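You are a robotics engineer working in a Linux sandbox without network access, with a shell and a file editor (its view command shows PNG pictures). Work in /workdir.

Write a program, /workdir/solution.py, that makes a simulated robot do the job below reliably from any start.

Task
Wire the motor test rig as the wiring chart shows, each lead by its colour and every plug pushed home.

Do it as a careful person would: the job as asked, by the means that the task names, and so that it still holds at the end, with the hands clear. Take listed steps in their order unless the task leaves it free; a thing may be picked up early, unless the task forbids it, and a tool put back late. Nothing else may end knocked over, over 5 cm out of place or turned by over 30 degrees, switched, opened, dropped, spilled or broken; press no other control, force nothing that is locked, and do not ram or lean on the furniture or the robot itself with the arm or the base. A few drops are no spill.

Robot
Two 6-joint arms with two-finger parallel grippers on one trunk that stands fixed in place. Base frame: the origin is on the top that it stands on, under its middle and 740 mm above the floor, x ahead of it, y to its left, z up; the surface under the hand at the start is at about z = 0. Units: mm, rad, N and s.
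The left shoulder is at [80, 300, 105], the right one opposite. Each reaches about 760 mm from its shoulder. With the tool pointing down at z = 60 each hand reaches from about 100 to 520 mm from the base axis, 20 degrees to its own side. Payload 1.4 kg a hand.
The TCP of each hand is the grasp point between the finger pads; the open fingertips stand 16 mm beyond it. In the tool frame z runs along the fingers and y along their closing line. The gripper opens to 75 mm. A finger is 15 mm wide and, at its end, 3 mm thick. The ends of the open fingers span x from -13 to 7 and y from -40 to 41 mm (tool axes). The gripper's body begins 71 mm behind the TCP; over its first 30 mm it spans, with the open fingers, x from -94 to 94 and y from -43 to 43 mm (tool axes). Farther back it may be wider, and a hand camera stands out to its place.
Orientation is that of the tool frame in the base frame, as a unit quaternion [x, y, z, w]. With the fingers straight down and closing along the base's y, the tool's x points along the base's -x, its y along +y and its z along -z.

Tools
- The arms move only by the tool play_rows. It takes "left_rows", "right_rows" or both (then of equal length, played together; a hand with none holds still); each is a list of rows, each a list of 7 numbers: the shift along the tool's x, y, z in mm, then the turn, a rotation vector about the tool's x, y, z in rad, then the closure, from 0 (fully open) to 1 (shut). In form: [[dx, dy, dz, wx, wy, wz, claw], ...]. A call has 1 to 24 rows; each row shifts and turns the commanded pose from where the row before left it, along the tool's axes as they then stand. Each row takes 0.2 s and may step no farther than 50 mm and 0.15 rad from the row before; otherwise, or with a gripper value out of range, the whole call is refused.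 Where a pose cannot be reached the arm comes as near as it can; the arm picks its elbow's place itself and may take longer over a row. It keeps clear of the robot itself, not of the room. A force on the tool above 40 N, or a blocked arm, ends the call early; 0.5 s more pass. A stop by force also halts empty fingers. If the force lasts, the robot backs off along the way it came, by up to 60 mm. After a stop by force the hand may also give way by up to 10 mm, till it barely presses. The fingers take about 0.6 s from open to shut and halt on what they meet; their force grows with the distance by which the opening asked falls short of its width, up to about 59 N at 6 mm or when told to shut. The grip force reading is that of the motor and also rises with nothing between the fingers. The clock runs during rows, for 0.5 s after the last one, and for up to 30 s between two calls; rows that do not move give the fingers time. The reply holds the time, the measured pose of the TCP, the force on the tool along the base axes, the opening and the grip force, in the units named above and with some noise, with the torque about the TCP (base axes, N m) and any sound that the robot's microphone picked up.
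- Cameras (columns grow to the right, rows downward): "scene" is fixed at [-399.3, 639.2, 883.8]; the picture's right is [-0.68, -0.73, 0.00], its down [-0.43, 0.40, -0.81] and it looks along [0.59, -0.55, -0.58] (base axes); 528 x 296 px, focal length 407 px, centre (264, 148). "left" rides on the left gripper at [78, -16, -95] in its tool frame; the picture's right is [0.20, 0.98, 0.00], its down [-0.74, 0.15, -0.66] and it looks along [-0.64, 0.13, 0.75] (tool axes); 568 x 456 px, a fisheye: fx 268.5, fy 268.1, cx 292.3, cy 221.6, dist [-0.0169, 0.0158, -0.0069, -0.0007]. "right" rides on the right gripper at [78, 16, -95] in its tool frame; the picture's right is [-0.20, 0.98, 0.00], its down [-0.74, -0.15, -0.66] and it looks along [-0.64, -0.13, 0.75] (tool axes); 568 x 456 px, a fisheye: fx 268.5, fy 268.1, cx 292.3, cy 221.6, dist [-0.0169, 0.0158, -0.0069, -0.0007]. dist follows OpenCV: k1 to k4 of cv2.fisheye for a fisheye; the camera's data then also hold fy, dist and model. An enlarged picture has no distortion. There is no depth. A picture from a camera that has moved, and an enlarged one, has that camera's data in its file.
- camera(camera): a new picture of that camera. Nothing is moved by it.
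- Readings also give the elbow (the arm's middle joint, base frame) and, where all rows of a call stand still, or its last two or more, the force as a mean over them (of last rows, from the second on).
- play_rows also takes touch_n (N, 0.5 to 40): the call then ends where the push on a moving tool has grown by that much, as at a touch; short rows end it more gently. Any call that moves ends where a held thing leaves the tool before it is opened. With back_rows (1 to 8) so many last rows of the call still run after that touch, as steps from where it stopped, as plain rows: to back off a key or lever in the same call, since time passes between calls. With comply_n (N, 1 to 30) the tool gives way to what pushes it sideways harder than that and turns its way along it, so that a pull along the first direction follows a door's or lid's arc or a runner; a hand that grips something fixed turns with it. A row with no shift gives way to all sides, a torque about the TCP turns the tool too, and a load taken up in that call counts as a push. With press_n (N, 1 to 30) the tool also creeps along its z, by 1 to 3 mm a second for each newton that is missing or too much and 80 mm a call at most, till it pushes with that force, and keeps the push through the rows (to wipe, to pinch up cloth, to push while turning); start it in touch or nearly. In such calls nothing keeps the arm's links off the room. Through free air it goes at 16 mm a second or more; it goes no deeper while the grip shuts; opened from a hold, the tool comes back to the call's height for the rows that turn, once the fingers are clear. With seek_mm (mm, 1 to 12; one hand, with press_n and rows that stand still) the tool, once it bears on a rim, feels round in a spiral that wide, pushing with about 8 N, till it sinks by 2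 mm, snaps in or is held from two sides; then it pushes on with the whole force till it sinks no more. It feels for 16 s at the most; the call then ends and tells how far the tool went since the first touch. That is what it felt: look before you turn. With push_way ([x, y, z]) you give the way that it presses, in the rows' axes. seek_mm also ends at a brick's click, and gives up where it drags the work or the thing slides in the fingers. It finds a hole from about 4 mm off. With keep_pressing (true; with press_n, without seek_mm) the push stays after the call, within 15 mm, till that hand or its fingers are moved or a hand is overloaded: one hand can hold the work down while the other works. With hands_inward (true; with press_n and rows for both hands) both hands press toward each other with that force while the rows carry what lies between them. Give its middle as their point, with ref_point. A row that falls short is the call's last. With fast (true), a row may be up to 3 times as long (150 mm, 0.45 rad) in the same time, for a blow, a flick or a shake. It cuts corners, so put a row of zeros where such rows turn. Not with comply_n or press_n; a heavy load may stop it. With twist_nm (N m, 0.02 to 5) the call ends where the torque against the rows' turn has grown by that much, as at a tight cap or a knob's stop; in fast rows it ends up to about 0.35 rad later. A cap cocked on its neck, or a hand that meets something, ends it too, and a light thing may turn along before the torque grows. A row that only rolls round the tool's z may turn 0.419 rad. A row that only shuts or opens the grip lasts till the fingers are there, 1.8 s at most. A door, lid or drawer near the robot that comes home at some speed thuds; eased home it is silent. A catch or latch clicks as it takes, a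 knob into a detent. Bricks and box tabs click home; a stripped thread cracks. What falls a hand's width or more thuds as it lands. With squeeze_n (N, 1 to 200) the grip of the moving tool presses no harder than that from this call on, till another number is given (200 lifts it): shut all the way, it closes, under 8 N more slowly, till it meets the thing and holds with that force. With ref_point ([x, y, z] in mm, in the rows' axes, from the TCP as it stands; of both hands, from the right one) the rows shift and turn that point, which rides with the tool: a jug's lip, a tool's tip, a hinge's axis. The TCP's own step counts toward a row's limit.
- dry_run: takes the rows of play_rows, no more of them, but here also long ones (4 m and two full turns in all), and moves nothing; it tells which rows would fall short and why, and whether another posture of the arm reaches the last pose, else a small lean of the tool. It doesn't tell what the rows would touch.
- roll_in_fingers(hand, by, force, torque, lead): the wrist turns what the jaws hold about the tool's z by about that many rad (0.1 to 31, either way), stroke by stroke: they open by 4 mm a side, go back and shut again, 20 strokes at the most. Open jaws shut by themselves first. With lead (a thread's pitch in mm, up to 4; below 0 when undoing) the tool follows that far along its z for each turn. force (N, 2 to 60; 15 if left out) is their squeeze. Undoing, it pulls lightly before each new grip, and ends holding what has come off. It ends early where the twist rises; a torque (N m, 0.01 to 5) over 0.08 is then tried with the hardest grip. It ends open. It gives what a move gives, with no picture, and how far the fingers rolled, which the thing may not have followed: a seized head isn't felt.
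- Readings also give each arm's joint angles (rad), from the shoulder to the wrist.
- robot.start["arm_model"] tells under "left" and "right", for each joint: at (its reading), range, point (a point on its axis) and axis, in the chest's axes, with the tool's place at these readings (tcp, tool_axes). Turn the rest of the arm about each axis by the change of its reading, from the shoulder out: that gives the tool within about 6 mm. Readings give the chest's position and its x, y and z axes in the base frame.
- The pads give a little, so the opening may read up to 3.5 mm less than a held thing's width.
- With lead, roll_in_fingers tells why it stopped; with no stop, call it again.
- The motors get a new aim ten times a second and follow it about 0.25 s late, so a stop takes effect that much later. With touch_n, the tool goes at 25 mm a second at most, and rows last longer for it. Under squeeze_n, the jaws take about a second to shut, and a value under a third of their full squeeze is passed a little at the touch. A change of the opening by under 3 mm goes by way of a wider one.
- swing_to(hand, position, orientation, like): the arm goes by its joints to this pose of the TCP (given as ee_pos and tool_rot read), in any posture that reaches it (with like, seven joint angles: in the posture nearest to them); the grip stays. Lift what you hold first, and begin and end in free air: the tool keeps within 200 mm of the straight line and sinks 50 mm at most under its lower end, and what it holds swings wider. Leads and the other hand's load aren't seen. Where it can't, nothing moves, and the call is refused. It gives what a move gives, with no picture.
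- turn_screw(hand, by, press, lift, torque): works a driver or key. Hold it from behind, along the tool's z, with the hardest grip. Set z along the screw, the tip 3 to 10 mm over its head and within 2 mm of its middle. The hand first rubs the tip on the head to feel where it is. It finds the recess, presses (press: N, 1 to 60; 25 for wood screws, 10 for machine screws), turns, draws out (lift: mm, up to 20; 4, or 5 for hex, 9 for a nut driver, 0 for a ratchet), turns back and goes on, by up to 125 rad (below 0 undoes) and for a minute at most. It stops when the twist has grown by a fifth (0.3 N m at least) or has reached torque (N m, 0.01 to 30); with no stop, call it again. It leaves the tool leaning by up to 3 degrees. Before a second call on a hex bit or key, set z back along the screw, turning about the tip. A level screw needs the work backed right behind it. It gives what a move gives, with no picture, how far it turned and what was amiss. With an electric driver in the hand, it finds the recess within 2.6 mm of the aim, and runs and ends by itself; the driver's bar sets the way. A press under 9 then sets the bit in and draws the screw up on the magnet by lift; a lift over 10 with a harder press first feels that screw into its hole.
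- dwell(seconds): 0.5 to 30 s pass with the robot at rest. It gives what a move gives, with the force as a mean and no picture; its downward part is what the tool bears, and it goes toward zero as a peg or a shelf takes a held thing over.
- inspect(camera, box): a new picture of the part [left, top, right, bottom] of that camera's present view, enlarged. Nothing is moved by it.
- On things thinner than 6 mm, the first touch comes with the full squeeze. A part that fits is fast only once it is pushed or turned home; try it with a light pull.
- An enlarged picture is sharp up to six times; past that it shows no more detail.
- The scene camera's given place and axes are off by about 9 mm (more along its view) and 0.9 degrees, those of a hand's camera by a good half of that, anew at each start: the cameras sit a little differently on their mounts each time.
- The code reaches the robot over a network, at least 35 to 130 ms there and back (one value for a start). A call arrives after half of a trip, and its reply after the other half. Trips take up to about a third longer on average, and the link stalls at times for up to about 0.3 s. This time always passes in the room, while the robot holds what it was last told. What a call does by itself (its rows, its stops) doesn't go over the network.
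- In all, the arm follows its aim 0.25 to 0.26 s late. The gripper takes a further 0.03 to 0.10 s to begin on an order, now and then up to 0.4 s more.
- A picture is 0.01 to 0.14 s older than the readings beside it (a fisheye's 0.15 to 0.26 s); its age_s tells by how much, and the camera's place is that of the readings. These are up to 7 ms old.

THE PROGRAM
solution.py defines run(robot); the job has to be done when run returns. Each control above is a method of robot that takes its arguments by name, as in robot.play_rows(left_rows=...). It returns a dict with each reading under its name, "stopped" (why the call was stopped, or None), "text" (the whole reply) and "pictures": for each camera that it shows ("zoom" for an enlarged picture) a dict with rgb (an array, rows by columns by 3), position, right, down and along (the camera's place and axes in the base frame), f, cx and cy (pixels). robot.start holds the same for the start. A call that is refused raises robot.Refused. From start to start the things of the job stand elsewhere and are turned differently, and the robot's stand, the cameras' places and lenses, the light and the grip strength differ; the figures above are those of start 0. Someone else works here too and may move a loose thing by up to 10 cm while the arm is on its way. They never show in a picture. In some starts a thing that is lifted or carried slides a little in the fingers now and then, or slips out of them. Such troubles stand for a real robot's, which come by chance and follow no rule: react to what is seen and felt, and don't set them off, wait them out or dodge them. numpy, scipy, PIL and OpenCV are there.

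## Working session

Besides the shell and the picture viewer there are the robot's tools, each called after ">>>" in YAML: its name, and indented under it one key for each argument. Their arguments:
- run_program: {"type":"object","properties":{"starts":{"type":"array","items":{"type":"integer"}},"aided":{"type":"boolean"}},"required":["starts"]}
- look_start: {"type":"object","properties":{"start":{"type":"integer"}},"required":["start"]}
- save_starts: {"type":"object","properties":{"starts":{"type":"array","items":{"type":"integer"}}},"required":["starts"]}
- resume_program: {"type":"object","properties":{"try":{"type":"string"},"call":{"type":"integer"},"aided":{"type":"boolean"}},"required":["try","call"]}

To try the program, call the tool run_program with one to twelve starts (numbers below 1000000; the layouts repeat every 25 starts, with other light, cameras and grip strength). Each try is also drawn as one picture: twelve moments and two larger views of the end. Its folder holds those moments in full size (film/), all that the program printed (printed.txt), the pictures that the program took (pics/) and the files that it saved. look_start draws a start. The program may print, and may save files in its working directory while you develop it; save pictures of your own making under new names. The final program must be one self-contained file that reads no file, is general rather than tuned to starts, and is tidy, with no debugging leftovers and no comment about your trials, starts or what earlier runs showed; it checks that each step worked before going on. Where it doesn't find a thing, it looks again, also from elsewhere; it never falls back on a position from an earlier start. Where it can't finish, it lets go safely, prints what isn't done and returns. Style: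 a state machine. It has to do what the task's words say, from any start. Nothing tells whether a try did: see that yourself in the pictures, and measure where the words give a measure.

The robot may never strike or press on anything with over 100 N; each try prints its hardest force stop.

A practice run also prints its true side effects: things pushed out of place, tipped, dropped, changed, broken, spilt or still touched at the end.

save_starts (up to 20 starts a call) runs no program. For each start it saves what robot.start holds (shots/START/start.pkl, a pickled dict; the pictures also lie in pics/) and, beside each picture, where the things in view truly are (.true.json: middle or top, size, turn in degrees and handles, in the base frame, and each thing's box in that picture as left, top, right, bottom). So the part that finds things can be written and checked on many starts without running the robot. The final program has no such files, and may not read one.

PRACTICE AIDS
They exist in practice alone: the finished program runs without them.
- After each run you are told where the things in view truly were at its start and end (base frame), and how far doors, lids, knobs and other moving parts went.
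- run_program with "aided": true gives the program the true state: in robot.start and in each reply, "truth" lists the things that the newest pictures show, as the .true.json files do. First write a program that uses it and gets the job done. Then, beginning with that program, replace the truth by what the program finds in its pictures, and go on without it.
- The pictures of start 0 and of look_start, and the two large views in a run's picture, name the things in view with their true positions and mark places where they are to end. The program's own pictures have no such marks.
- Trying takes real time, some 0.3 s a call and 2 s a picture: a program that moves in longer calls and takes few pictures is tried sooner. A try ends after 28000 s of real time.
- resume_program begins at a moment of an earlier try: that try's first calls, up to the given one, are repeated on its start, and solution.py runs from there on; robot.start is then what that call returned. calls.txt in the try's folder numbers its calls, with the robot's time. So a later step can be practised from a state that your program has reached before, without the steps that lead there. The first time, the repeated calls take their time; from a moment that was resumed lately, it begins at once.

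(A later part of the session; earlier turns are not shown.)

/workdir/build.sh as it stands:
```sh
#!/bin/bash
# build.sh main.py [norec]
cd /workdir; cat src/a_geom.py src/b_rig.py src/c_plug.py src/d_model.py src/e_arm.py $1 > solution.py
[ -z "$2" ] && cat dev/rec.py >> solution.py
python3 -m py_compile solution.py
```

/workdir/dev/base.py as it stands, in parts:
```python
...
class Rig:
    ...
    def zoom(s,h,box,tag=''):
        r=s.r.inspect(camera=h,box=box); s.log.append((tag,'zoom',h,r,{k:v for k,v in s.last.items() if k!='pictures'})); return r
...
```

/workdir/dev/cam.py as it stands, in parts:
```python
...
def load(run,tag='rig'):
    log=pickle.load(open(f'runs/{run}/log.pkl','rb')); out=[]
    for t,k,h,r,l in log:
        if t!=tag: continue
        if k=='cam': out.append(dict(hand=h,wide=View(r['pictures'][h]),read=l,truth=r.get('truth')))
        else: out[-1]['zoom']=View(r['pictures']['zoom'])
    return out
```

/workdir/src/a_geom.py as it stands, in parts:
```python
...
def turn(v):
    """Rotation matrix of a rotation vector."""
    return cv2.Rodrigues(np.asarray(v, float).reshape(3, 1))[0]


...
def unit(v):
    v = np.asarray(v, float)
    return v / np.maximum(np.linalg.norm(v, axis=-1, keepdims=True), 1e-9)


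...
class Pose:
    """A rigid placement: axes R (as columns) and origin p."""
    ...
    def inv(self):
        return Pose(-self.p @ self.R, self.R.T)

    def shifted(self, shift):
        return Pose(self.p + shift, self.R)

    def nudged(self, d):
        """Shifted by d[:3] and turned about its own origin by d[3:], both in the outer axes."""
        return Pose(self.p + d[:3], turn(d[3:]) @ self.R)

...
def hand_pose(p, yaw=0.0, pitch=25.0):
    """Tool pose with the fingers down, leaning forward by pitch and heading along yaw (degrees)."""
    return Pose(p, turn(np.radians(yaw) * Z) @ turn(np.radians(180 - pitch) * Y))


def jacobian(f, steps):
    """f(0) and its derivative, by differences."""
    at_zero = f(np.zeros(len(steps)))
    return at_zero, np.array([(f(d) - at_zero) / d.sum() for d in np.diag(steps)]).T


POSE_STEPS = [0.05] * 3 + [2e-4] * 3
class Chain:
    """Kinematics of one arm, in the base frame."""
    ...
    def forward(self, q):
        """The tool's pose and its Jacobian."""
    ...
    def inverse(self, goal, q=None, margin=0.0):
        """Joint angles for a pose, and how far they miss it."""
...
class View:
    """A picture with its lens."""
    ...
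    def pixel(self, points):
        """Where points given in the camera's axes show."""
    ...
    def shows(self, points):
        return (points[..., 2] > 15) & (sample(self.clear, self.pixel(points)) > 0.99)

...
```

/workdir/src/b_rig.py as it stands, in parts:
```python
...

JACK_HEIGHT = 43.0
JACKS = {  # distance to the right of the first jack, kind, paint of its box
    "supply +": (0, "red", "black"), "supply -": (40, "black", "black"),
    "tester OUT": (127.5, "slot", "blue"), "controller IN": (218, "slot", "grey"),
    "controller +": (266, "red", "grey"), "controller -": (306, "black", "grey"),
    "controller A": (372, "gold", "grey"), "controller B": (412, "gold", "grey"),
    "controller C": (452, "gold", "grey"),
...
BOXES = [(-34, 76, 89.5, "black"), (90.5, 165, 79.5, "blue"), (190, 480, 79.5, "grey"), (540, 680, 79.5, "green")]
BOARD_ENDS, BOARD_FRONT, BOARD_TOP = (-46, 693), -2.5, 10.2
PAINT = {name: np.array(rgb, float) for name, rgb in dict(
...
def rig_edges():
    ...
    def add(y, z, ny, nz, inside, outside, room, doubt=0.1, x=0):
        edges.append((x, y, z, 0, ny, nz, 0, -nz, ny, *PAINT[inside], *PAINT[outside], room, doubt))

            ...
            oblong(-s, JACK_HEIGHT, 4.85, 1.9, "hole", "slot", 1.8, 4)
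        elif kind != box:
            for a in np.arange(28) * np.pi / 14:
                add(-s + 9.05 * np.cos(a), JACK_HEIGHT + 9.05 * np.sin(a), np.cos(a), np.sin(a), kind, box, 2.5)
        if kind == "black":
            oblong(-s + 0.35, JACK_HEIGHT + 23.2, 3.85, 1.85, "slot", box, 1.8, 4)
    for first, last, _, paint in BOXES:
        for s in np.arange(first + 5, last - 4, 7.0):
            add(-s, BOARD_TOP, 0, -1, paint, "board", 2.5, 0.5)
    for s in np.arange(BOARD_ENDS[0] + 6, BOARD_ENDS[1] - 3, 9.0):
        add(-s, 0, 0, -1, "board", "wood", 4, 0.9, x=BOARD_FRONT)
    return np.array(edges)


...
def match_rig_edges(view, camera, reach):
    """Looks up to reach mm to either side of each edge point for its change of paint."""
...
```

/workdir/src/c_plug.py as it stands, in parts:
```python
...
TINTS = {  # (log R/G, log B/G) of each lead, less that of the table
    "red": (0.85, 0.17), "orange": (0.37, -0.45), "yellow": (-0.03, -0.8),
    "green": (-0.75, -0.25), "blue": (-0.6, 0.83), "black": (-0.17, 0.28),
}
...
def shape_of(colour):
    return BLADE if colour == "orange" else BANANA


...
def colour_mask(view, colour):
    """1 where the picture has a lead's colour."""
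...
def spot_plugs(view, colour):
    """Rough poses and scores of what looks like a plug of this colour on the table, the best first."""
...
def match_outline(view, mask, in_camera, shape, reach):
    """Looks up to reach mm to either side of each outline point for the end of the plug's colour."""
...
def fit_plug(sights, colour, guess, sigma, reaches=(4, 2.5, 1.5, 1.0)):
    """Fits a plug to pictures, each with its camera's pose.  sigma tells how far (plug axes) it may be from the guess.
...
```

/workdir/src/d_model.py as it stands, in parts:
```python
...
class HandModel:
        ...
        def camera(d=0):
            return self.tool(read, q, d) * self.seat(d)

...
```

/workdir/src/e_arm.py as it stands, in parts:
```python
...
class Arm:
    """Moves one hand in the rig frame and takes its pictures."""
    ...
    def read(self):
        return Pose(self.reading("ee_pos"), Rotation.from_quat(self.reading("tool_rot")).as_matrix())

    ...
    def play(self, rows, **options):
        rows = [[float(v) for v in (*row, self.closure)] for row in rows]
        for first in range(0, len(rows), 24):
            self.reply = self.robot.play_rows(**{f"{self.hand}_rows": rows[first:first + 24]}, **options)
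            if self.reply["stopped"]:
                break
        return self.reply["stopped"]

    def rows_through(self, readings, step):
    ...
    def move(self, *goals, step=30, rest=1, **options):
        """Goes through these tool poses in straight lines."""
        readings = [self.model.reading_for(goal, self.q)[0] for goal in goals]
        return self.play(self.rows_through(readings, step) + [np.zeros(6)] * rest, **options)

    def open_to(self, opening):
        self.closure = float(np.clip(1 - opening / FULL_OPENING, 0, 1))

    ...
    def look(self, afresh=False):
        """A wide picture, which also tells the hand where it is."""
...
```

View /workdir/tmp/a.png

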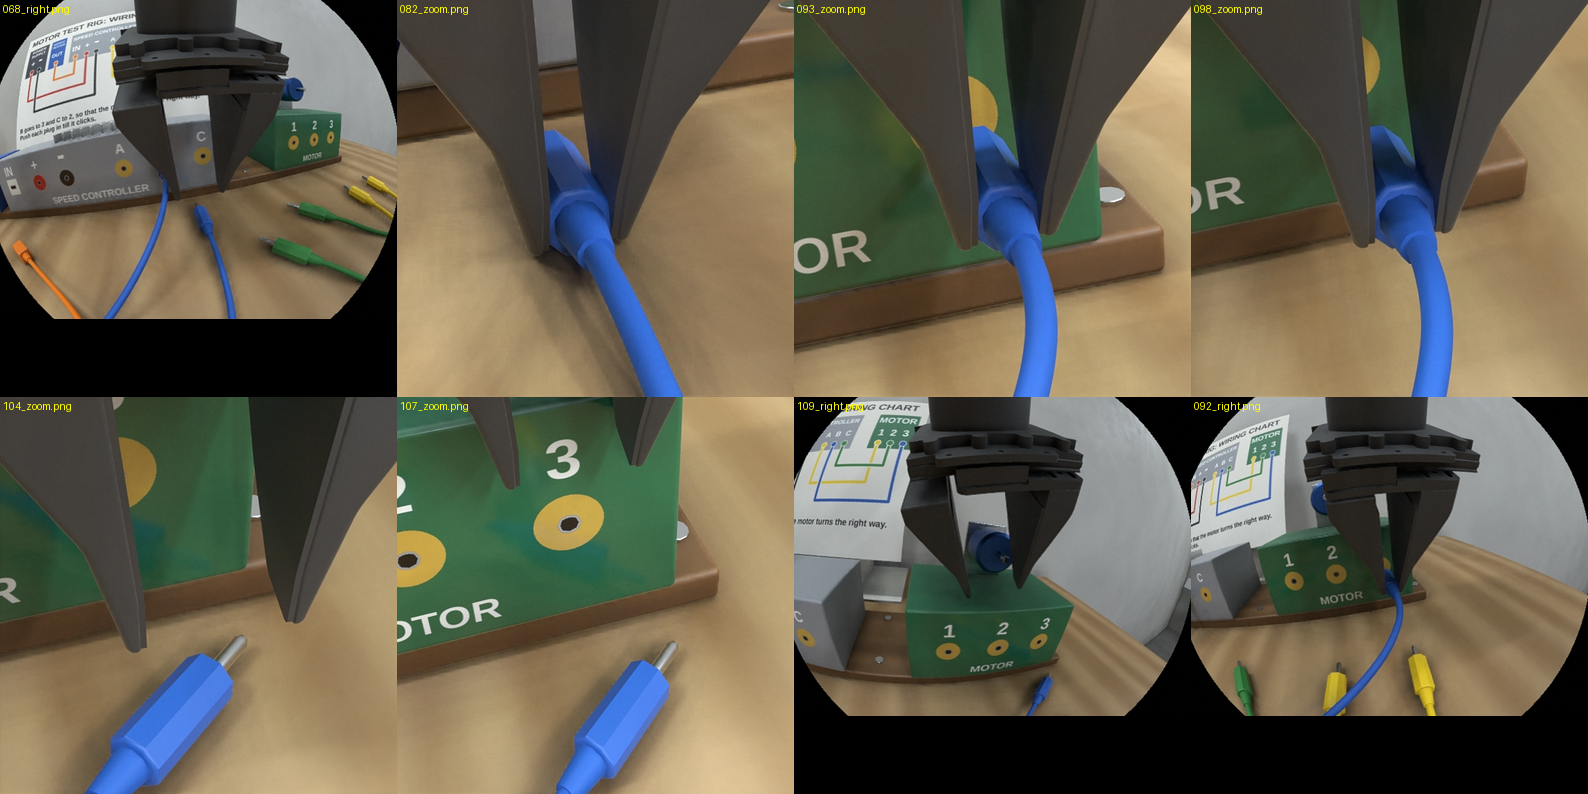

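```bash
cd /workdir; cat > dev/e5.py <<'EOF'

def run(robot):
    a=Arm(robot,'right')
    for i,(p,yaw,pitch) in enumerate([((290,-120,170),0,30),((350,-150,100),20,25)]):
        a.play(a.rows_through([hand_pose(p,yaw,pitch)],35)+[np.zeros(6)]); v=a.look(afresh=i==0)
    a.open_to(0); a.move(hand_pose((-45,-340,62),0,35)); a.look()
    def step(d,rest=1,n=1):
        R=a.read.R; d=np.r_[d,np.zeros(6-len(d))]
        a.play([np.r_[d[:3]@R,d[3:]@R]/n]*n+[np.zeros(6)]*rest)
    for k in range(3): step([0,0,0],4)
    for axis in (X,Y,Z):
        for s in [1]*6+[-1]*9+[1]*3: step(axis*s*0.8,0)
    for k in range(2): step([0,0,0],8)
    for k in range(4): robot.dwell(seconds=1)
    a.move(hand_pose((-25,-340,62),0,40)); a.look()
    for k in range(5): step(6*X,1,2)
    for k in range(4): step([3,0,0,0,-.04,0],1,2)
    for d in (3*Y,3*Y,-6*Y,-3*Y,-3*Y,6*Y,2*Z,2*Z,-4*Z,-2*Z,-2*Z,4*Z): step(d,1,2)
    a.look()
    step([-42,0,0,0,.16,0],2,6)
    a.look()
EOF
./build.sh dev/e5.py
cat >> tmp/lib.py <<'EOF'
def calls(run):
    f=open(f'/workdir/runs/{run}/calls.pkl','rb'); start=pickle.load(f); out=[]
    pics=sorted(p for p in os.listdir(f'/workdir/runs/{run}/pics') if p.endswith('.png') and not p.startswith('000'))
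    pics.sort(key=lambda p:int(p.split('_')[0]))
    while True:
        try: c=pickle.load(f)
        except EOFError: break
        if not isinstance(c[2],str):
            for k,p in c[2]['pictures'].items(): p['file']=f'/workdir/runs/{run}/pics/'+pics.pop(0)
        out.append(c)
    return start,out
def pic(p): return dict(p,rgb=np.array(Image.open(p['file']).convert('RGB')))
EOF
```

```text
(no output)
```

>>> run_program:
  starts: [0,7]

```text
start 0: the program ran to its end; ended at 99 s after 95 calls; force stops 1, the hardest at 40 N; side effects: none; picture: runs/010_start0/film.png
truly, at the start (base frame, mm): red lead middle [291.0, 144.0, 4.0]; red plug middle [415.0, 137.0, 6.0], turned -107.0 degrees; red plug middle [396.0, 80.0, 6.0], turned -109.0 degrees; black lead middle [224.0, 207.0, 3.0]; black plug middle [335.0, 275.0, 6.0], turned -69.0 degrees; black plug middle [341.0, 216.0, 6.0], turned -70.0 degrees; orange lead middle [252.0, -19.0, 4.0]; orange plug middle [327.0, 34.0, 6.0], turned -74.0 degrees; orange plug middle [343.0, -24.0, 6.0], turned -76.0 degrees; yellow lead middle [247.0, -370.0, 4.0]; yellow plug middle [355.0, -356.0, 6.0], turned -96.0 degrees; yellow plug middle [357.0, -408.0, 6.0], turned -98.0 degrees; blue lead middle [244.0, -95.0, 5.0]; blue plug middle [359.0, -104.0, 6.0], turned -107.0 degrees; blue plug middle [348.0, -161.0, 6.0], turned -109.0 degrees; green lead middle [260.0, -315.0, 3.0]
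truly, at the end (base frame, mm): red lead middle [291.0, 144.0, 4.0]; red plug middle [415.0, 137.0, 6.0], turned -107.0 degrees; red plug middle [396.0, 80.0, 6.0], turned -109.0 degrees; black lead middle [224.0, 207.0, 3.0]; black plug middle [335.0, 275.0, 6.0], turned -69.0 degrees; black plug middle [341.0, 216.0, 6.0], turned -70.0 degrees; orange lead middle [252.0, -19.0, 4.0]; orange plug middle [327.0, 34.0, 6.0], turned -74.0 degrees; orange plug middle [343.0, -24.0, 6.0], turned -76.0 degrees; yellow lead middle [247.0, -370.0, 4.0]; yellow plug middle [355.0, -356.0, 6.0], turned -96.0 degrees; yellow plug middle [357.0, -408.0, 6.0], turned -98.0 degrees; blue lead middle [244.0, -95.0, 5.0]; blue plug middle [359.0, -104.0, 6.0], turned -107.0 degrees; blue plug middle [348.0, -161.0, 6.0], turned -109.0 degrees; green lead middle [260.0, -315.0, 3.0]

start 7: the program ran to its end; ended at 98 s after 95 calls; force stops 1, the hardest at 42 N; side effects: none; picture: runs/010_start7/film.png
truly, at the start (base frame, mm): red lead middle [241.0, -57.0, 3.0]; red plug middle [326.0, 34.0, 6.0], turned -57.0 degrees; red plug middle [358.0, -17.0, 6.0], turned -57.0 degrees; black lead middle [279.0, 71.0, 3.0]; black plug middle [383.0, 139.0, 6.0], turned -71.0 degrees; black plug middle [403.0, 82.0, 6.0], turned -71.0 degrees; orange lead middle [253.0, -128.0, 6.0]; orange plug middle [335.0, -96.0, 6.0], turned -90.0 degrees; orange plug middle [343.0, -155.0, 6.0], turned -89.0 degrees; yellow lead middle [248.0, -395.0, 5.0]; yellow plug middle [355.0, -423.0, 6.0], turned -122.0 degrees; yellow plug middle [331.0, -477.0, 6.0], turned -119.0 degrees; blue lead middle [297.0, -153.0, 3.0]; blue plug middle [417.0, -167.0, 6.0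], turned -111.0 degrees; blue plug middle [392.0, -222.0, 6.0], turned -105.0 degrees; green lead middle [309.0, -335.0, 4.0]
truly, at the end (base frame, mm): red lead middle [241.0, -57.0, 3.0]; red plug middle [326.0, 34.0, 6.0], turned -57.0 degrees; red plug middle [358.0, -17.0, 6.0], turned -57.0 degrees; black lead middle [279.0, 71.0, 3.0]; black plug middle [383.0, 139.0, 6.0], turned -71.0 degrees; black plug middle [403.0, 82.0, 6.0], turned -71.0 degrees; orange lead middle [253.0, -128.0, 6.0]; orange plug middle [335.0, -96.0, 6.0], turned -90.0 degrees; orange plug middle [343.0, -155.0, 6.0], turned -89.0 degrees; yellow lead middle [248.0, -395.0, 5.0]; yellow plug middle [355.0, -423.0, 6.0], turned -122.0 degrees; blue lead middle [297.0, -153.0, 3.0]; blue plug middle [417.0, -167.0, 6.0], turned -111.0 degrees; blue plug middle [392.0, -222.0, 6.0], turned -105.0 degrees; green lead middle [309.0, -335.0, 4.0]; green plug middle [416.0, -305.0, 6.0], turned -89.0 degrees
```

```bash
cd /workdir; cat > tmp/t10.py <<'EOF'
exec(open('tmp/lib.py').read())
run=sys.argv[1]; st,C=calls(run); h='right'
ch=Chain(st['arm_model'][h],np.array(st['chest position']))
rd=lambda r:Pose(r[h+'_ee_pos'],Rotation.from_quat(r[h+'_tool_rot']).as_matrix())
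cmd=rd(st); D=[]
for i,(n,kw,r) in enumerate(C):
    if n not in('play_rows','dwell'): continue
    for row in kw.get(h+'_rows',[]): cmd=cmd*Pose(row[:3],turn(row[3:6]))
    q0=np.array(r[h+'_joint angles'])[ch.joints]; q=ch.inverse(rd(r),q0)[0]; qc=ch.inverse(cmd,q)[0]; J=ch.forward(q)[1]
    w=np.r_[np.array(r[h+'_contact_force'])/1000,r[h+'_ft_torque']]; tau=-J.T@w
    if i==5: c0=cmd; q00=q
    D.append((qc-q,tau))
    if i>=5 and len(sys.argv)>2: print(i+1,n[0],(cmd.p-c0.p).round(1),(rd(r).p-c0.p).round(1),'q',((q-q00)*1000).round(0).astype(int),'e',((qc-q)*1000).round(0).astype(int),'tau',tau,r[h+'_contact_force'],(r['stopped'] or '')[:60])
EOF
python3 tmp/t10.py 010_start0 v
```

```text
Traceback (most recent call last):
  File "/workdir/tmp/t10.py", line 13, in <module>
    if i>=5 and len(sys.argv)>2: print(i+1,n[0],(cmd.p-c0.p).round(1),(rd(r).p-c0.p).round(1),'q',((q-q00)*1000).round(0).astype(int),'e',((qc-q)*1000).round(0).astype(int),'tau',tau,r[h+'_contact_force'],(r['stopped'] or '')[:60])
                                                       ^^
NameError: name 'c0' is not defined. Did you mean: 'ch'?
```

```bash
cd /workdir; sed -i 's/if i==5: c0/if i==4: c0/' tmp/t10.py; python3 tmp/t10.py 010_start0 v | sed -E 's/ +/ /g; s/\[ /[/g'
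```

```text
7 p [0. 0. 0.] [-0.7 -1.1 0.4] q [0 0 0 0 0 0] e [4 5 -3 -1 7 7] tau [0.44 0.07 -0.53 -0.47 -0.2 0.11] [-1.2, -2.1, 0.5] 
8 p [0. 0. 0.] [-0.7 -1.1 0.4] q [0 0 0 0 0 0] e [4 5 -3 -1 7 7] tau [0.22 0.17 -0.54 -0.52 -0.11 0.07] [-1.9, -1.8, 0.8] 
9 p [0. 0. 0.] [-0.6 -1.1 0.4] q [0 0 0 0 0 0] e [4 5 -3 -1 7 7] tau [-0.08 -0.06 -0.37 -0.27 0.02 0.05] [-1.1, -0.5, 0.0] 
10 p [0.8 -0. 0. ] [0.2 -0.9 0.6] q [-1 3 -4 1 -1 -1] e [3 5 -2 -2 7 7] tau [0.27 -0.44 -0.96 -0.57 -0.09 0.09] [-1.4, -1.7, -0.9] 
11 p [1.6 -0. 0. ] [1.1 -0.8 0.5] q [-2 5 -5 -2 1 0] e [3 5 -3 0 5 5] tau [0.38 -0.17 -0.88 -0.61 -0.17 0.09] [-1.8, -2.2, -0.2] 
12 p [2.4 -0. 0. ] [1.7 -0.9 -0.2] q [-4 8 -7 -2 -1 -1] e [3 4 -4 1 7 4] tau [0.27 -0.09 -0.71 -0.54 -0.12 0.09] [-1.6, -1.8, 0.1] 
13 p [3.2 -0. 0. ] [1.8 -0.9 -0.2] q [-4 8 -7 -2 -1 -1] e [2 6 -7 1 6 3] tau [0.13 0.14 -0.34 -0.34 -0.1 0.08] [-1.3, -1.2, 0.6] 
14 p [4. -0. 0.] [3.1 -1.1 -0.5] q [-6 13 -11 -2 -1 -3] e [2 3 -5 1 5 4] tau [-0.12 -0.29 -0.93 -0.62 0.05 0.03] [-2.4, -1.0, -0.4] 
15 p [4.8 -0. 0. ] [3.6 -1.2 -0.6] q [-7 14 -13 -2 -1 -2] e [2 4 -6 1 4 2] tau [0.09 -0.15 -1.38 -1.04 -0.05 0.11] [-3.9, -2.6, 0.2] 
16 p [4. -0. 0.] [3.6 -1. -0.7] q [-6 15 -13 -2 -1 -2] e [3 1 -3 1 4 2] tau [-0.16 -0.24 -0.76 -0.49 0.08 0.02] [-2.0, -0.7, -0.4] 
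17 p [3.2 -0. 0. ] [2.5 -0.5 -0.9] q [-3 13 -10 -3 0 -3] e [1 1 -4 2 5 5] tau [-0.09 0.47 0.86 0.48 0.03 -0.05] [1.3, 1.0, 1.0] 
18 p [2.4 -0. 0. ] [2.5 -0.5 -0.9] q [-3 13 -10 -3 0 -3] e [3 -1 -1 2 5 6] tau [-0.26 0.27 0.84 0.54 0.11 -0.11] [1.5, 1.8, 0.5] 
19 p [1.6 -0. 0. ] [1.1 -0.5 -1. ] q [-1 10 -7 -1 -1 -3] e [2 -1 -2 0 7 7] tau [0.76 -0.88 -1.9 -1.1 -0.25 0.12] [-2.5, -3.7, -1.9] 
20 p [0.8 -0. -0. ] [0.8 -0.4 -0.9] q [0 8 -5 -3 1 -2] e [2 -1 -1 2 6 8] tau [0.25 0.02 0.53 0.36 -0.08 0.04] [2.1, 0.4, 0.0] 
21 p [0. 0. -0.] [-0.1 0.5 -0.2] q [3 6 -5 -1 1 0] e [1 -1 1 0 7 6] tau [-0.08 0.41 1.86 1.27 0.03 -0.12] [4.7, 3.1, 0.5] 
22 p [-0.8 0. -0. ] [-0.6 0.1 -0.5] q [3 5 -2 -1 3 1] e [2 -2 2 0 5 7] tau [0.28 -0.04 0.92 0.77 -0.09 -0.06] [3.5, 1.3, -0.6] 
23 p [-1.6 0. -0. ] [-0.6 0.1 -0.5] q [3 5 -2 -1 3 1] e [3 -4 4 0 6 9] tau [0.33 0.09 0.69 0.5 -0.11 -0.01] [2.5, 0.5, 0.0] 
24 p [-2.4 0. -0. ] [-2.3 0.9 -0.7] q [8 2 1 0 5 5] e [0 -4 3 0 4 5] tau [0.25 -0.65 0.09 0.4 -0.02 -0. ] [2.6, 0.7, -2.2] 
25 p [-1.6 0. -0. ] [-1. 1.4 0.6] q [6 3 -3 -1 2 3] e [0 -2 5 0 7 6] tau [0.18 -0.24 -0.93 -0.64 -0.06 0.08] [-2.0, -1.8, -0.3] 
26 p [-0.8 0. -0. ] [-0.6 0.9 -0.2] q [5 6 -4 0 2 4] e [0 -3 3 -1 6 4] tau [-0.26 -0.41 -0.99 -0.6 0.15 0.07] [-2.3, -0.8, -0.8] 
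27 p [0. 0. -0.] [-0.6 0.9 -0.2] q [5 6 -4 0 2 4] e [-1 -1 1 -1 5 3] tau [0.15 -0.11 -0.56 -0.42 -0.04 0.09] [-1.2, -1.3, 0.0] 
28 p [0. 0.8 -0. ] [-0.4 1.9 0.1] q [7 7 -7 0 5 6] e [-2 0 1 0 4 3] tau [0.35 -0.38 -0.81 -0.45 -0.11 0.06] [-1.0, -1.7, -0.9] 
29 p [0. 1.6 -0. ] [-0.7 2.2 -0.2] q [8 7 -6 -1 5 7] e [-1 1 -2 2 4 3] tau [0. 0.43 0.2 -0.06 -0.03 0.07] [-0.5, -0.5, 1.3] 
30 p [0. 2.4 -0. ] [-0.2 3.1 -0.2] q [10 11 -10 0 6 6] e [0 0 -1 2 5 6] tau [0.16 -0.3 -1.19 -0.83 -0.07 0.12] [-2.7, -2.2, -0.3] 
31 p [0. 3.2 -0. ] [0.2 4.2 0.2] q [11 13 -14 1 5 9] e [0 0 1 2 6 4] tau [0.34 -0.07 0.05 0.06 -0.1 0.02] [0.9, -0.5, -0.2] 
32 p [0. 4. -0.] [-0.1 4.8 0.4] q [13 13 -15 2 5 9] e [0 1 0 2 7 6] tau [0.72 -0.26 -0.93 -0.6 -0.28 0.15] [-1.1, -3.0, -0.5] 
33 p [0. 4.8 -0. ] [-0.4 5.6 0.9] q [14 13 -16 4 5 11] e [1 4 -1 1 9 6] tau [0.89 -0.5 -1.61 -1.06 -0.37 0.22] [-2.3, -4.2, -0.8] 
34 p [0. 4. -0.] [-0.4 5. 0.2] q [14 13 -14 2 6 10] e [-1 1 -1 2 6 5] tau [0.1 0.4 0.3 0.06 -0.08 0.02] [0.0, -0.3, 1.1] 
35 p [0. 3.2 -0. ] [-0.1 4.1 0.3] q [11 13 -15 4 4 10] e [1 0 2 -1 7 4] tau [-0.15 0.12 0.44 0.29 0.07 -0.01] [0.9, 0.9, 0.2] 
36 p [0. 2.4 -0. ] [-0.5 3.2 -0.2] q [10 11 -11 3 5 9] e [-1 -1 1 -1 5 3] tau [-0.38 0.04 0.69 0.56 0.18 -0.12] [1.5, 2.1, -0.3] 
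37 p [0. 1.6 -0. ] [-0.5 1.6 -0.3] q [7 9 -8 3 6 8] e [1 0 0 -1 4 2] tau [-0.23 -1. -0.41 0.16 0.2 -0.12] [1.1, 1.5, -3.0] 
38 p [0. 0.8 -0. ] [-0.2 1.2 -0.8] q [6 9 -6 0 5 7] e [0 -2 1 0 3 2] tau [-0.31 0.19 0.73 0.51 0.12 -0.1 ] [1.3, 1.8, 0.2] 
39 p [0. 0. -0.] [-0.4 0.4 0.1] q [5 5 -4 1 6 7] e [-1 0 1 -1 1 0] tau [-0.29 -0.04 0.51 0.41 0.15 -0.08] [1.3, 1.7, -0.3] 
40 p [0. -0.8 -0. ] [-0.3 -1.2 -0.5] q [0 3 0 -1 3 4] e [2 0 -1 -1 4 1] tau [-0.12 0.53 1.19 0.7 0.04 -0.1 ] [2.1, 1.7, 1.1] 
41 p [0. -1.6 -0. ] [-0.3 -1.2 -0.5] q [0 3 0 -1 3 4] e [0 -2 1 -2 3 0] tau [-0.17 -0.03 0.38 0.32 0.04 -0.06] [1.0, 1.2, -0.3] 
42 p [-0. -2.4 -0. ] [0. -1.8 -0.7] q [-1 4 0 -1 4 2] e [-1 -4 4 -3 1 -1] tau [-0.36 0.54 1.05 0.59 0.12 -0.13] [1.2, 2.0, 1.2] 
43 p [0. -1.6 -0. ] [0. -1.5 -0.7] q [-1 4 0 -2 2 3] e [1 -2 1 0 3 1] tau [0.36 -0.53 -0.66 -0.27 -0.09 0.02] [-0.1, -1.1, -1.4] 
44 p [0. -0.8 -0. ] [-0.6 -1. -0.8] q [2 4 0 -1 4 1] e [0 -1 -1 -1 2 4] tau [-0. 0.32 0.9 0.56 -0.02 -0.04] [2.0, 1.2, 0.6] 
45 p [0. 0. 0.] [-0.6 -1. -0.8] q [2 4 0 -1 4 1] e [2 1 -3 0 3 6] tau [0.08 0.17 0.7 0.48 -0.02 -0.04] [1.9, 0.9, 0.2] 
46 p [0. -0. 0.8] [-0.3 -0.3 -0.1] q [3 4 -2 -1 5 4] e [1 0 -4 4 3 3] tau [0.15 -0.35 -0.78 -0.44 -0.08 0.05] [-1.3, -1.2, -0.8] 
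47 p [0. -0. 1.6] [-0.2 -0.1 0.4] q [3 4 -4 1 5 4] e [1 -1 -4 5 3 3] tau [0.07 -0.28 -0.19 0.01 0. 0.01] [0.3, -0.1, -0.9] 
48 p [0. -0. 2.4] [-0.1 0.1 1.9] q [3 3 -9 7 5 4] e [0 -1 -1 2 3 3] tau [0.08 -0.59 -0.6 -0.2 -0.02 -0.01] [-0.2, -0.2, -1.6] 
49 p [0. -0. 3.2] [0.2 0.3 2.6] q [3 3 -12 10 5 4] e [0 -2 0 2 3 3] tau [0.29 -0.97 -1.88 -1. -0.05 0.13] [-2.8, -2.7, -2.4] 
50 p [-0. -0. 4.] [0.4 0.8 3. ] q [3 3 -14 10 3 4] e [0 -3 0 5 4 3] tau [-0.22 -0.78 -0.87 -0.32 0.15 -0.01] [-0.9, 0.1, -2.1] 
51 p [-0. 0. 4.8] [0.2 0.1 3.6] q [2 0 -13 12 3 3] e [2 -1 -3 6 5 4] tau [0.12 0.22 0.48 0.27 -0.08 0.01] [1.1, 0.3, 0.5] 
52 p [-0. -0. 4.] [0.2 0.2 3.5] q [2 1 -13 12 3 3] e [2 -1 -1 3 5 4] tau [-0.04 -0.49 -0.96 -0.54 0.04 0.06] [-1.7, -1.0, -1.1] 
53 p [0. -0. 3.2] [0.2 0.2 3.1] q [2 1 -12 10 3 3] e [2 0 0 2 5 4] tau [0.18 0.19 0.17 0.03 -0.11 0.06] [0.3, -0.4, 0.6] 
54 p [0. -0. 2.4] [0. 0.2 2.7] q [3 2 -12 10 5 4] e [0 0 2 -2 2 3] tau [-0.15 0.59 0.64 0.2 0.03 0.01] [0.2, 0.5, 1.7] 
55 p [0. -0. 1.6] [-0.5 -0.2 1.7] q [3 1 -6 6 4 2] e [0 2 -2 0 3 5] tau [-0.35 0.6 0.98 0.46 0.1 -0.05] [0.9, 1.6, 1.6] 
56 p [0. -0. 0.8] [-0.5 -0.3 1.4] q [3 1 -5 4 4 2] e [1 3 -1 -2 3 5] tau [0.25 0.29 0.05 -0.08 -0.13 0.02] [-0.3, -0.9, 0.8] 
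57 p [0. -0. 0.] [-0.7 -0.3 1. ] q [3 1 -3 3 4 2] e [0 4 0 -3 3 5] tau [-0.11 0.26 0.47 0.25 0.03 -0.03] [0.6, 0.7, 0.6] 
58 p [0. -0. -0.8] [-1. -0.6 -0.5] q [3 1 3 -4 4 2] e [1 5 -4 0 3 5] tau [-0.16 0.56 0.39 0.05 0.04 -0.01] [-0.6, 0.1, 1.6] 
59 p [0. -0. -1.6] [-1.1 -0.3 -1.3] q [4 5 1 -2 5 3] e [-1 2 0 -5 2 4] tau [-0.1 -0.14 -0.22 -0.14 0.03 0.05] [-0.4, 0.0, -0.2] 
60 p [0. -0. -2.4] [-1.1 -0.3 -1.3] q [4 5 1 -2 5 3] e [-1 3 2 -8 2 4] tau [0.57 0. -0.44 -0.35 -0.26 0.12] [-0.5, -2.1, 0.2] 
61 p [0. -0. -1.6] [-1.1 -0.3 -1.3] q [4 5 1 -2 5 3] e [-1 2 0 -5 2 4] tau [-0.32 -0.21 -0.5 -0.31 0.13 -0.01] [-1.5, 0.1, -0.4] 
62 p [0. -0. -0.8] [0.2 -0.5 -0.1] q [0 4 -1 -4 1 0] e [3 3 0 0 6 7] tau [0.23 -0.79 -1.14 -0.53 -0.09 0.06] [-1.1, -1.3, -2.0] 
63 p [0. -0. 0.] [-0.2 0.6 -0.2] q [4 5 -3 -3 3 3] e [0 0 -1 2 4 4] tau [0.07 -0.41 -0.5 -0.2 0.01 0.05] [-0.3, -0.5, -1.1] 
64 p [0. -0. 0.] [-0.1 0.6 -0.2] q [4 5 -3 -3 3 3] e [0 0 0 2 5 4] tau [0.22 -0.35 -0.44 -0.16 -0.08 0.01] [-0.1, -0.7, -1.0] 
65 p [0. -0. 0.] [-0.1 0.6 -0.2] q [4 5 -3 -3 3 3] e [0 0 0 2 5 4] tau [0.07 0.25 0. -0.12 -0.02 0.01] [-0.6, -0.6, 0.8] 
66 d [0. -0. 0.] [-0.1 0.7 -0.1] q [4 5 -4 -2 3 3] e [0 0 0 2 4 4] tau [0.28 0.08 -0.02 -0.01 -0.12 0.02] [0.1, -0.8, 0.1] 
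67 d [0. -0. 0.] [-0.1 0.7 -0.1] q [4 5 -4 -2 3 3] e [0 0 0 2 4 4] tau [0.27 -0.08 -0.37 -0.25 -0.09 0.01] [-0.6, -1.1, -0.1] 
68 d [0. -0. 0.] [-0.1 0.7 -0.1] q [4 5 -4 -2 3 3] e [0 0 0 2 4 4] tau [-0.32 -0.39 -0.48 -0.2 0.15 -0.01] [-0.9, 0.4, -1.0] 
69 d [0. -0. 0.] [-0.1 0.7 -0.1] q [4 5 -4 -2 3 3] e [0 0 0 2 4 4] tau [0.14 -0.25 -0.41 -0.23 -0.06 0.03] [-0.4, -0.6, -0.5] 
70 p [23.1 -0. 4. ] [23. 0. 4.7] q [-11 24 -7 -96 44 -36] e [1 0 4 -6 3 3] tau [-0.02 0.06 -0.38 -0.31 -0.03 0. ] [-1.5, -0.7, 0.3] 
72 p [29.1 -0.1 4. ] [29.1 -0.2 4.4] q [-20 43 -28 -95 43 -42] e [-1 -2 6 -8 -2 0] tau [-0.07 -0.1 -0.86 -0.63 0.03 0.09] [-2.6, -1.4, 0.1] 
73 p [35.1 -0.1 4. ] [34.6 0. 5. ] q [-28 58 -49 -92 38 -49] e [-2 0 6 -10 -3 -1] tau [0.07 0.61 -0.88 -0.86 -0.16 0.07] [-4.7, -2.7, 1.8] 
74 p [41.1 -0.1 4.1] [35.1 -0.4 3.4] q [-34 72 -69 -69 25 -58] e [-6 4 4 -32 4 0] tau [-0.74 1.39 -0.88 -1.25 0.04 0.06] [-8.0, -2.2, 4.3] 
75 p [47.1 -0.1 4.2] [35.4 -1.1 2.8] q [-41 85 -94 -37 12 -63] e [-9 7 8 -63 12 -3] tau [-1.87 3.61 -0.28 -1.47 0.1 0.04] [-14.0, -2.4, 9.3] 
76 p [53.1 -0.2 4.5] [35.2 -1.8 2.8] q [-46 96 -116 -6 0 -69] e [-12 14 8 -91 18 -4] tau [-2.87 5.07 0.35 -1.57 0.3 -0.02] [-17.3, -1.4, 12.9] 
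77 p [56.1 -0.3 4.7] [35.7 -1.9 2.1] q [-41 84 -88 -46 14 -77] e [-13 15 13 -110 26 -7] tau [-3.69 7.86 2.67 -0.84 0.45 -0.01] [-18.5, -0.2, 20.0] 
78 p [59.1 -0.3 5. ] [36. -2.1 -0.4] q [-36 71 -46 -104 24 -90] e [-12 19 3 -113 36 -4] tau [-3.46 7.12 2.07 -1.14 0.46 -0.02] [-18.2, -0.4, 19.3] 
79 p [62.1 -0.4 5.3] [36. -2. -2.9] q [-31 65 -19 -143 34 -105] e [-13 17 9 -136 47 -2] tau [-3.29 6.96 1.37 -1.57 0.41 0.08] [-19.8, -1.9, 19.5] 
80 p [65.1 -0.6 5.6] [31.6 -2.4 -5. ] q [-27 60 -9 -137 29 -110] e [-12 16 30 -205 73 -10] tau [-0.35 0.37 0. -0.19 0.16 0.03] [-1.4, 0.0, 1.3] stopped in row 3 (right hand): the force on the tool passed 
81 p [65.2 2.4 5.7] [33.9 -0.8 -4.6] q [-23 67 -16 -142 40 -106] e [-9 16 28 -195 67 -9] tau [0.49 -0.33 -1.24 -0.76 -0.17 0.09] [-2.5, -2.8, -0.6] 
82 p [65.3 5.4 5.9] [33. 1.3 -4.1] q [-16 69 -21 -136 45 -103] e [-10 20 24 -196 66 -7] tau [0.45 -0.52 -1.63 -1.03 -0.18 0.13] [-3.3, -3.1, -0.8] 
83 p [65.1 -0.6 5.6] [34.3 -1.5 -4.1] q [-27 62 -9 -151 36 -106] e [-12 14 30 -191 66 -15] tau [-0.25 0.34 0.92 0.55 0.07 -0.08] [1.7, 1.7, 0.6] 
84 p [64.9 -3.5 5.5] [34.2 -4.2 -4.5] q [-35 58 -3 -152 28 -111] e [-11 13 33 -195 69 -15] tau [-0.1 0.07 0.76 0.51 0.12 -0.09] [2.2, 1.5, 0.0] 
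85 p [64.8 -6.5 5.4] [34.5 -5.5 -4.7] q [-42 54 2 -157 15 -117] e [-11 10 36 -194 78 -14] tau [-1. 0.62 1.24 0.69 0.35 -0.14] [1.0, 3.3, 1.3] 
86 p [65.1 -0.6 5.6] [33.4 -3.4 -4.8] q [-31 61 -8 -144 29 -113] e [-8 16 29 -199 73 -7] tau [0.51 -0.26 -1.2 -0.75 -0.17 0.11] [-2.5, -2.9, -0.4] 
87 p [64.8 -0.6 7.5] [33.3 -3.1 -3.6] q [-31 60 -14 -136 28 -114] e [-8 12 31 -198 74 -6] tau [0.17 -0.27 -1.23 -0.78 -0.07 0.07] [-3.1, -2.2, -0.4] 
88 p [64.5 -0.7 9.5] [33.4 -3.2 -2.4] q [-32 59 -18 -131 27 -114] e [-7 9 32 -196 75 -6] tau [0.1 -0.56 -1.05 -0.57 0.02 0.05] [-1.7, -1.3, -1.2] 
89 p [65.1 -0.6 5.6] [33.4 -2.9 -3.6] q [-30 62 -16 -134 30 -113] e [-9 15 37 -208 72 -7] tau [-0.34 1.4 1.28 0.38 0.04 -0.03] [-0.2, 0.8, 3.7] 
90 p [65.4 -0.5 3.6] [34. -2.9 -5.8] q [-30 66 -10 -146 31 -115] e [-9 15 35 -204 71 -6] tau [-0.05 0.82 0.31 -0.09 -0.07 0.07] [-1.3, -0.7, 2.3] 
91 p [65.8 -0.4 1.6] [33.8 -2.3 -7. ] q [-28 65 -2 -158 32 -114] e [-12 20 30 -200 69 -7] tau [0.16 0.72 -0.28 -0.54 -0.19 0.16] [-2.7, -2.0, 2.5] 
92 p [65.1 -0.5 5.6] [34.2 -2.8 -5.5] q [-30 63 -6 -152 32 -114] e [-9 13 27 -190 70 -7] tau [0.33 -0.38 -1.22 -0.75 -0.16 0.11] [-2.5, -2.3, -0.6] 
94 p [23.4 1.6 2. ] [-4.8 -3.1 -1. ] q [-4 22 -41 68 -22 -38] e [-5 7 41 -179 67 6] tau [0.27 -0.41 -0.79 -0.45 -0.13 0.07] [-1.0, -1.4, -0.9] 
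```

```bash
cd /workdir; sed -i 's/^JACK_HEIGHT = 43.0/JACK_HEIGHT = 45.0/; s/(-46, 693), -2.5, 10.2/(-46, 693), -2.5, 12.2/' src/b_rig.py; sed -i 's/89\.5/91.5/; s/79\.5/81.5/g' src/b_rig.py; cat > tmp/t11.py <<'EOF'
exec(open('tmp/lib.py').read())
from scipy.optimize import least_squares
from scipy.sparse import lil_matrix
Vs=[]
for run in ('005_start0','006_start3','006_start9','006_start12'):
    for d in pickle.load(open(f'tmp/V_{run}.pkl','rb')):
        v=View.__new__(View); v.__dict__=d; z=View.__new__(View); z.__dict__=d['zoom']; v.zoom=z; v.camera=v.camera.shifted(2*Z); v.run=run; Vs.append(v)
E0=RIG_EDGES.copy(); low=E0[:,16]==.9; bot=E0[:,16]==.5; E0[low,2]=2
S=np.array([j[0] for j in JACKS.values()]); jid=np.abs(-E0[:,1][:,None]-S).argmin(1); isj=E0[:,16]<.2
ring=isj&(np.abs(np.hypot(E0[:,1]+S[jid],E0[:,2]-45)-9.05)<.01); minus=isj&(E0[:,2]>60); sq=isj&~ring&~minus&(E0[:,15]==2.5); slot=isj&~ring&~minus&~sq
def build(g):
    E=E0.copy(); E[low,0]+=g[0]; E[low,2]+=g[1]; E[bot,2]+=g[2]; E[bot,0]+=g[3]
    E[ring,:3]+=g[4]*E[ring,3:6]; E[sq,:3]+=g[5]*E[sq,3:6]; E[slot,:3]+=g[6]*E[slot,3:6]; E[minus,2]+=g[7]; E[minus,1]+=g[8]; E[minus,:3]+=g[9]*E[minus,3:6]
    E[isj,1]-=np.r_[0,g[10:20],0][jid[isj]]; E[isj,0]+=np.r_[0,g[20:30],0][jid[isj]]*(jid[isj]!=6)
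    E[:,16]=np.arange(len(E)); return E
g=np.zeros(30)
for it in range(3):
    RIG_EDGES=build(g); M=[]
    for i,v in enumerate(Vs):
        for u in (v,v.zoom):
            m=match_rig_edges(u,v.camera,2.5 if it==0 else 1.5)
            if m: M.append((i,u,m[1][:,16].astype(int),m[2],m[3],m[4]))
    def res(x):
        E=build(x[:30]); out=[]
        for i,u,k,f,n,sc in M: out.append(((u.pixel(Vs[i].camera.nudged(x[30+6*i:36+6*i]).inv()(E[k,:3]))-f)*n).sum(1)/np.hypot(.25,.08*sc))
        return np.r_[np.concatenate(out),x[:30]*.1,x[30:]/np.tile([3,3,3,.015,.015,.015],len(Vs))]
    n=sum(len(m[2]) for m in M); N=30+6*len(Vs); A=lil_matrix((n+N,N),dtype=bool); A[:n,:30]=1; r=0
    for m in M: A[r:r+len(m[2]),30+6*m[0]:36+6*m[0]]=1; r+=len(m[2])
    A[n+np.arange(N),np.arange(N)]=1
    from scipy.optimize._numdiff import approx_derivative
    x=np.r_[g,np.zeros(N-30)]
    J=approx_derivative(res,x,'2-point',abs_step=np.r_[[.02]*30,np.tile(POSE_STEPS,len(Vs))],sparsity=A.tocsr()).tocsr(); r0=res(x); d=np.zeros(N)
    for c in (8,4,2,2,1.5,1.5):
        w=1/(1+((r0+J@d)/c)**2); w[n:]=1; JW=J.multiply(w[:,None]).tocsr(); d=np.linalg.solve((J.T@JW).toarray(),-JW.T@r0)
    x+=d; g=x[:30]; rr=res(x)[:n]; ks=np.concatenate([m[2] for m in M])
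    for i,v in enumerate(Vs): v.camera=v.zoom.camera=v.camera.nudged(x[30+6*i:36+6*i])
    print('low x,z',-2.5+g[0],2+g[1],'bot z,x',12.2+g[2],g[3],'grow ring sq slot',g[4:7],'minus',g[7:10],'\n s',g[10:20],'\n x',g[20:30],[round(float(np.median(np.abs(rr[m[ks]]))),2) for m in (ring,sq,slot,minus,low,bot)])
pickle.dump([(v.__dict__|{'zoom':v.zoom.__dict__}) for v in Vs],open('tmp/Vall.pkl','wb'))
EOF
python3 tmp/t11.py
```

```text
low x,z 1.7893726982134588 -0.3278977352800436 bot z,x 12.342267521317185 -0.47363470905639105 grow ring sq slot [-0.03  0.07  0.08] minus [-0.   -0.04 -0.  ] 
 s [-0.13 -0.15  0.06  0.09  0.16  0.27  0.23  0.25  0.06  0.05] 
 x [-0.07 -0.05  0.02  0.12  0.13  0.    0.03  0.01 -0.1  -0.08] [0.47, 0.46, 0.55, 0.54, 1.15, 1.08]
low x,z 2.2939548889049526 -0.5105181109760348 bot z,x 12.468682514417655 -0.5645280475172192 grow ring sq slot [-0.04  0.07  0.08] minus [-0.01 -0.05 -0.  ] 
 s [-0.14 -0.13  0.1   0.13  0.21  0.32  0.29  0.31  0.1   0.07] 
 x [-0.12 -0.04  0.03  0.12  0.12  0.    0.03  0.02 -0.1  -0.08] [0.46, 0.45, 0.55, 0.52, 0.93, 1.05]
low x,z 2.4614345324061553 -0.5926421625981373 bot z,x 12.484858327553102 -0.5718030481900369 grow ring sq slot [-0.04  0.07  0.08] minus [-0.01 -0.05 -0.  ] 
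 s [-0.13 -0.13  0.11  0.15  0.23  0.34  0.31  0.32  0.1   0.07] 
 x [-0.14 -0.05  0.02  0.11  0.11  0.    0.03  0.02 -0.09 -0.08] [0.46, 0.45, 0.56, 0.52, 0.9, 1.05]
```

```bash
cd /workdir; python3 - <<'EOF'
import re
s=open('src/b_rig.py').read()
s=s.replace("BOARD_ENDS, BOARD_FRONT, BOARD_TOP = (-46, 693), -2.5, 12.2","BOARD_ENDS = (-46, 693)")
s=s.replace('add(-s, BOARD_TOP, 0, -1, paint, "board", 2.5, 0.5)','add(-s, 12.5, 0, -1, paint, "board", 2.5, 0.35, x=-0.55)')
s=s.replace('add(-s, 0, 0, -1, "board", "wood", 4, 0.9, x=BOARD_FRONT)','add(-s, -0.6, 0, -1, "board", "wood", 4, 0.45, x=2.4)')
open('src/b_rig.py','w').write(s)
EOF
cat >> tmp/lib.py <<'EOF'
def load_views(f='tmp/Vall.pkl'):
    Vs=[]
    for d in pickle.load(open(f,'rb')):
        v=View.__new__(View); v.__dict__=d; z=View.__new__(View); z.__dict__=d['zoom']; v.zoom=z; Vs.append(v)
    return Vs
EOF
cat > tmp/t12.py <<'EOF'
exec(open('tmp/lib.py').read())
Vs=load_views()
for run in ('005_start0','006_start3','006_start9'):
    V=[v for v in Vs if v.run==run]
    for colour in TINTS:
        sh=shape_of(colour); found=[]
        for v in V:
            if v.wood is None or v.camera.p[2]<150: continue
            for p,s in spot_plugs(v,colour):
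                if s>.8 and all(np.linalg.norm(p.p-o.p)>15 for o in found): found.append(p)
        for p in found:
            S=[(v.zoom,v.camera) for v in V if v.wood is not None and v.zoom.shows(v.camera.inv()(p([[0,0,0],[-35,0,0]]))).all() and np.linalg.norm(v.camera.p-p.p)<290]
            S=[s for s in S if fit_plug([s],colour,p,[4,4,.1,.01,.01,.2])[1]>.6]
            if len(S)<3: continue
            p2,share,n=fit_plug(S,colour,p,[4,4,3,.05,.1,.2])
            rows=[];rhs=[]
            for v,cam in S:
                ic=cam.inv()*p2; pts,f,nr,sc,_=match_outline(v,colour_mask(v,colour),ic,sh,1.8); body=(pts[:,0]>-sh.body-1e-6)&(np.hypot(pts[:,1],pts[:,2])>4.5)
                def res(d):
                    P=pts.copy(); P[body,1]*=1+d[6]/sh.half; P[body,2]*=1+d[7]/sh.half; P[body,0]*=1+d[8]/sh.body; P[~body,0]-=d[8]; P[~body,1:]+=d[9]*unit(P[~body,1:])
                    return ((v.pixel((cam.inv()*p2*Pose().nudged(d[:6]))(P))-f)*nr).sum(1)/sc
                r,J=jacobian(res,POSE_STEPS+[.05]*4); rows.append(J); rhs.append(r)
            J=np.vstack(rows); r=np.concatenate(rhs); d=np.zeros(10)
            for c in (1,.5,.3,.3): w=1/(1+((r+J@d)/c)**2); d=np.linalg.solve(J.T@(w[:,None]*J)+np.diag([.01]*3+[100,1,1]+[.01]*4),-J.T@(w*r))
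            p3=p2*Pose().nudged(d[:6])
            print(run,colour,len(S),'z',p3(-13*X)[2].round(2),'pitch,roll',np.degrees([p3.R[2,0],p3.R[2,1]]).round(1),'dy dz dlen dboot',d[6:],'res',np.median(np.abs(r+J@d)).round(2))
EOF
python3 tmp/t12.py
```

```text
005_start0 red 6 z 4.41 pitch,roll [0.9 0.2] dy dz dlen dboot [ 0.08  0.26 -0.15  0.33] res 0.13
005_start0 red 5 z 4.29 pitch,roll [ 0.3 -0.3] dy dz dlen dboot [ 0.04  0.46 -0.54  0.35] res 0.12
005_start0 orange 4 z 4.92 pitch,roll [ 0.2 -0.6] dy dz dlen dboot [0.   0.22 0.72 0.47] res 0.12
005_start0 yellow 3 z 4.75 pitch,roll [-1.1 -7.9] dy dz dlen dboot [ 0.29  1.01 -0.31  0.51] res 0.17
005_start0 green 3 z 4.77 pitch,roll [-0.4 -1.1] dy dz dlen dboot [0.11 0.3  0.1  0.22] res 0.1
005_start0 blue 5 z 4.29 pitch,roll [-0.3 -1.2] dy dz dlen dboot [ 0.07  0.24 -0.15  0.32] res 0.12
005_start0 blue 4 z 4.15 pitch,roll [0.1 1.7] dy dz dlen dboot [ 0.02  0.52 -0.37  0.37] res 0.21
006_start3 red 3 z 5.43 pitch,roll [-0.1 -1. ] dy dz dlen dboot [ 0.06  0.04 -0.27  0.18] res 0.08
006_start3 red 3 z 4.71 pitch,roll [-3.2  2.4] dy dz dlen dboot [0.28 0.42 0.01 0.34] res 0.18
006_start3 orange 3 z 4.69 pitch,roll [0.2 1.1] dy dz dlen dboot [0.32 0.08 0.71 0.68] res 0.12
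006_start3 green 5 z 4.31 pitch,roll [-0.5 -2.4] dy dz dlen dboot [-0.01  0.52 -0.48  0.3 ] res 0.13
006_start3 green 4 z 4.4 pitch,roll [-0.3 -1.7] dy dz dlen dboot [ 0.11  0.55 -0.58  0.28] res 0.13
006_start3 blue 6 z 4.63 pitch,roll [0.4 0.4] dy dz dlen dboot [ 0.06  0.08 -0.28  0.19] res 0.13
006_start3 blue 8 z 4.75 pitch,roll [0.3 0. ] dy dz dlen dboot [-0.08  0.53 -0.67  0.27] res 0.13
006_start3 black 4 z 4.57 pitch,roll [1.2 3.5] dy dz dlen dboot [-0.67 -0.14  0.72  0.16] res 0.2
006_start9 red 6 z 4.16 pitch,roll [ 0.5 -4.1] dy dz dlen dboot [ 0.22  0.15 -0.17  0.34] res 0.2
006_start9 red 4 z 4.22 pitch,roll [0.1 1.8] dy dz dlen dboot [ 0.29 -0.03  0.01  0.33] res 0.16
006_start9 orange 5 z 4.44 pitch,roll [ 0.8 -1.8] dy dz dlen dboot [0.12 0.16 0.75 0.55] res 0.15
006_start9 orange 7 z 4.65 pitch,roll [0.2 0.1] dy dz dlen dboot [0.02 0.35 0.46 0.61] res 0.13
006_start9 yellow 4 z 4.4 pitch,roll [ 0.2 -9.6] dy dz dlen dboot [ 0.33  0.9  -0.27  0.58] res 0.16
006_start9 yellow 4 z 4.59 pitch,roll [-0.6 -1.3] dy dz dlen dboot [ 0.47  0.66 -0.    0.59] res 0.1
006_start9 green 4 z 4.18 pitch,roll [-0.1  2.7] dy dz dlen dboot [ 0.17  0.33 -0.08  0.28] res 0.1
006_start9 green 6 z 4.52 pitch,roll [ 0.1 -0.5] dy dz dlen dboot [ 0.11  0.17 -0.22  0.21] res 0.16
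006_start9 blue 8 z 4.47 pitch,roll [-0.2  0.1] dy dz dlen dboot [ 0.03  0.22 -0.38  0.21] res 0.15
006_start9 blue 6 z 4.56 pitch,roll [-0.1  0. ] dy dz dlen dboot [-0.06  0.31 -0.63  0.17] res 0.12
```

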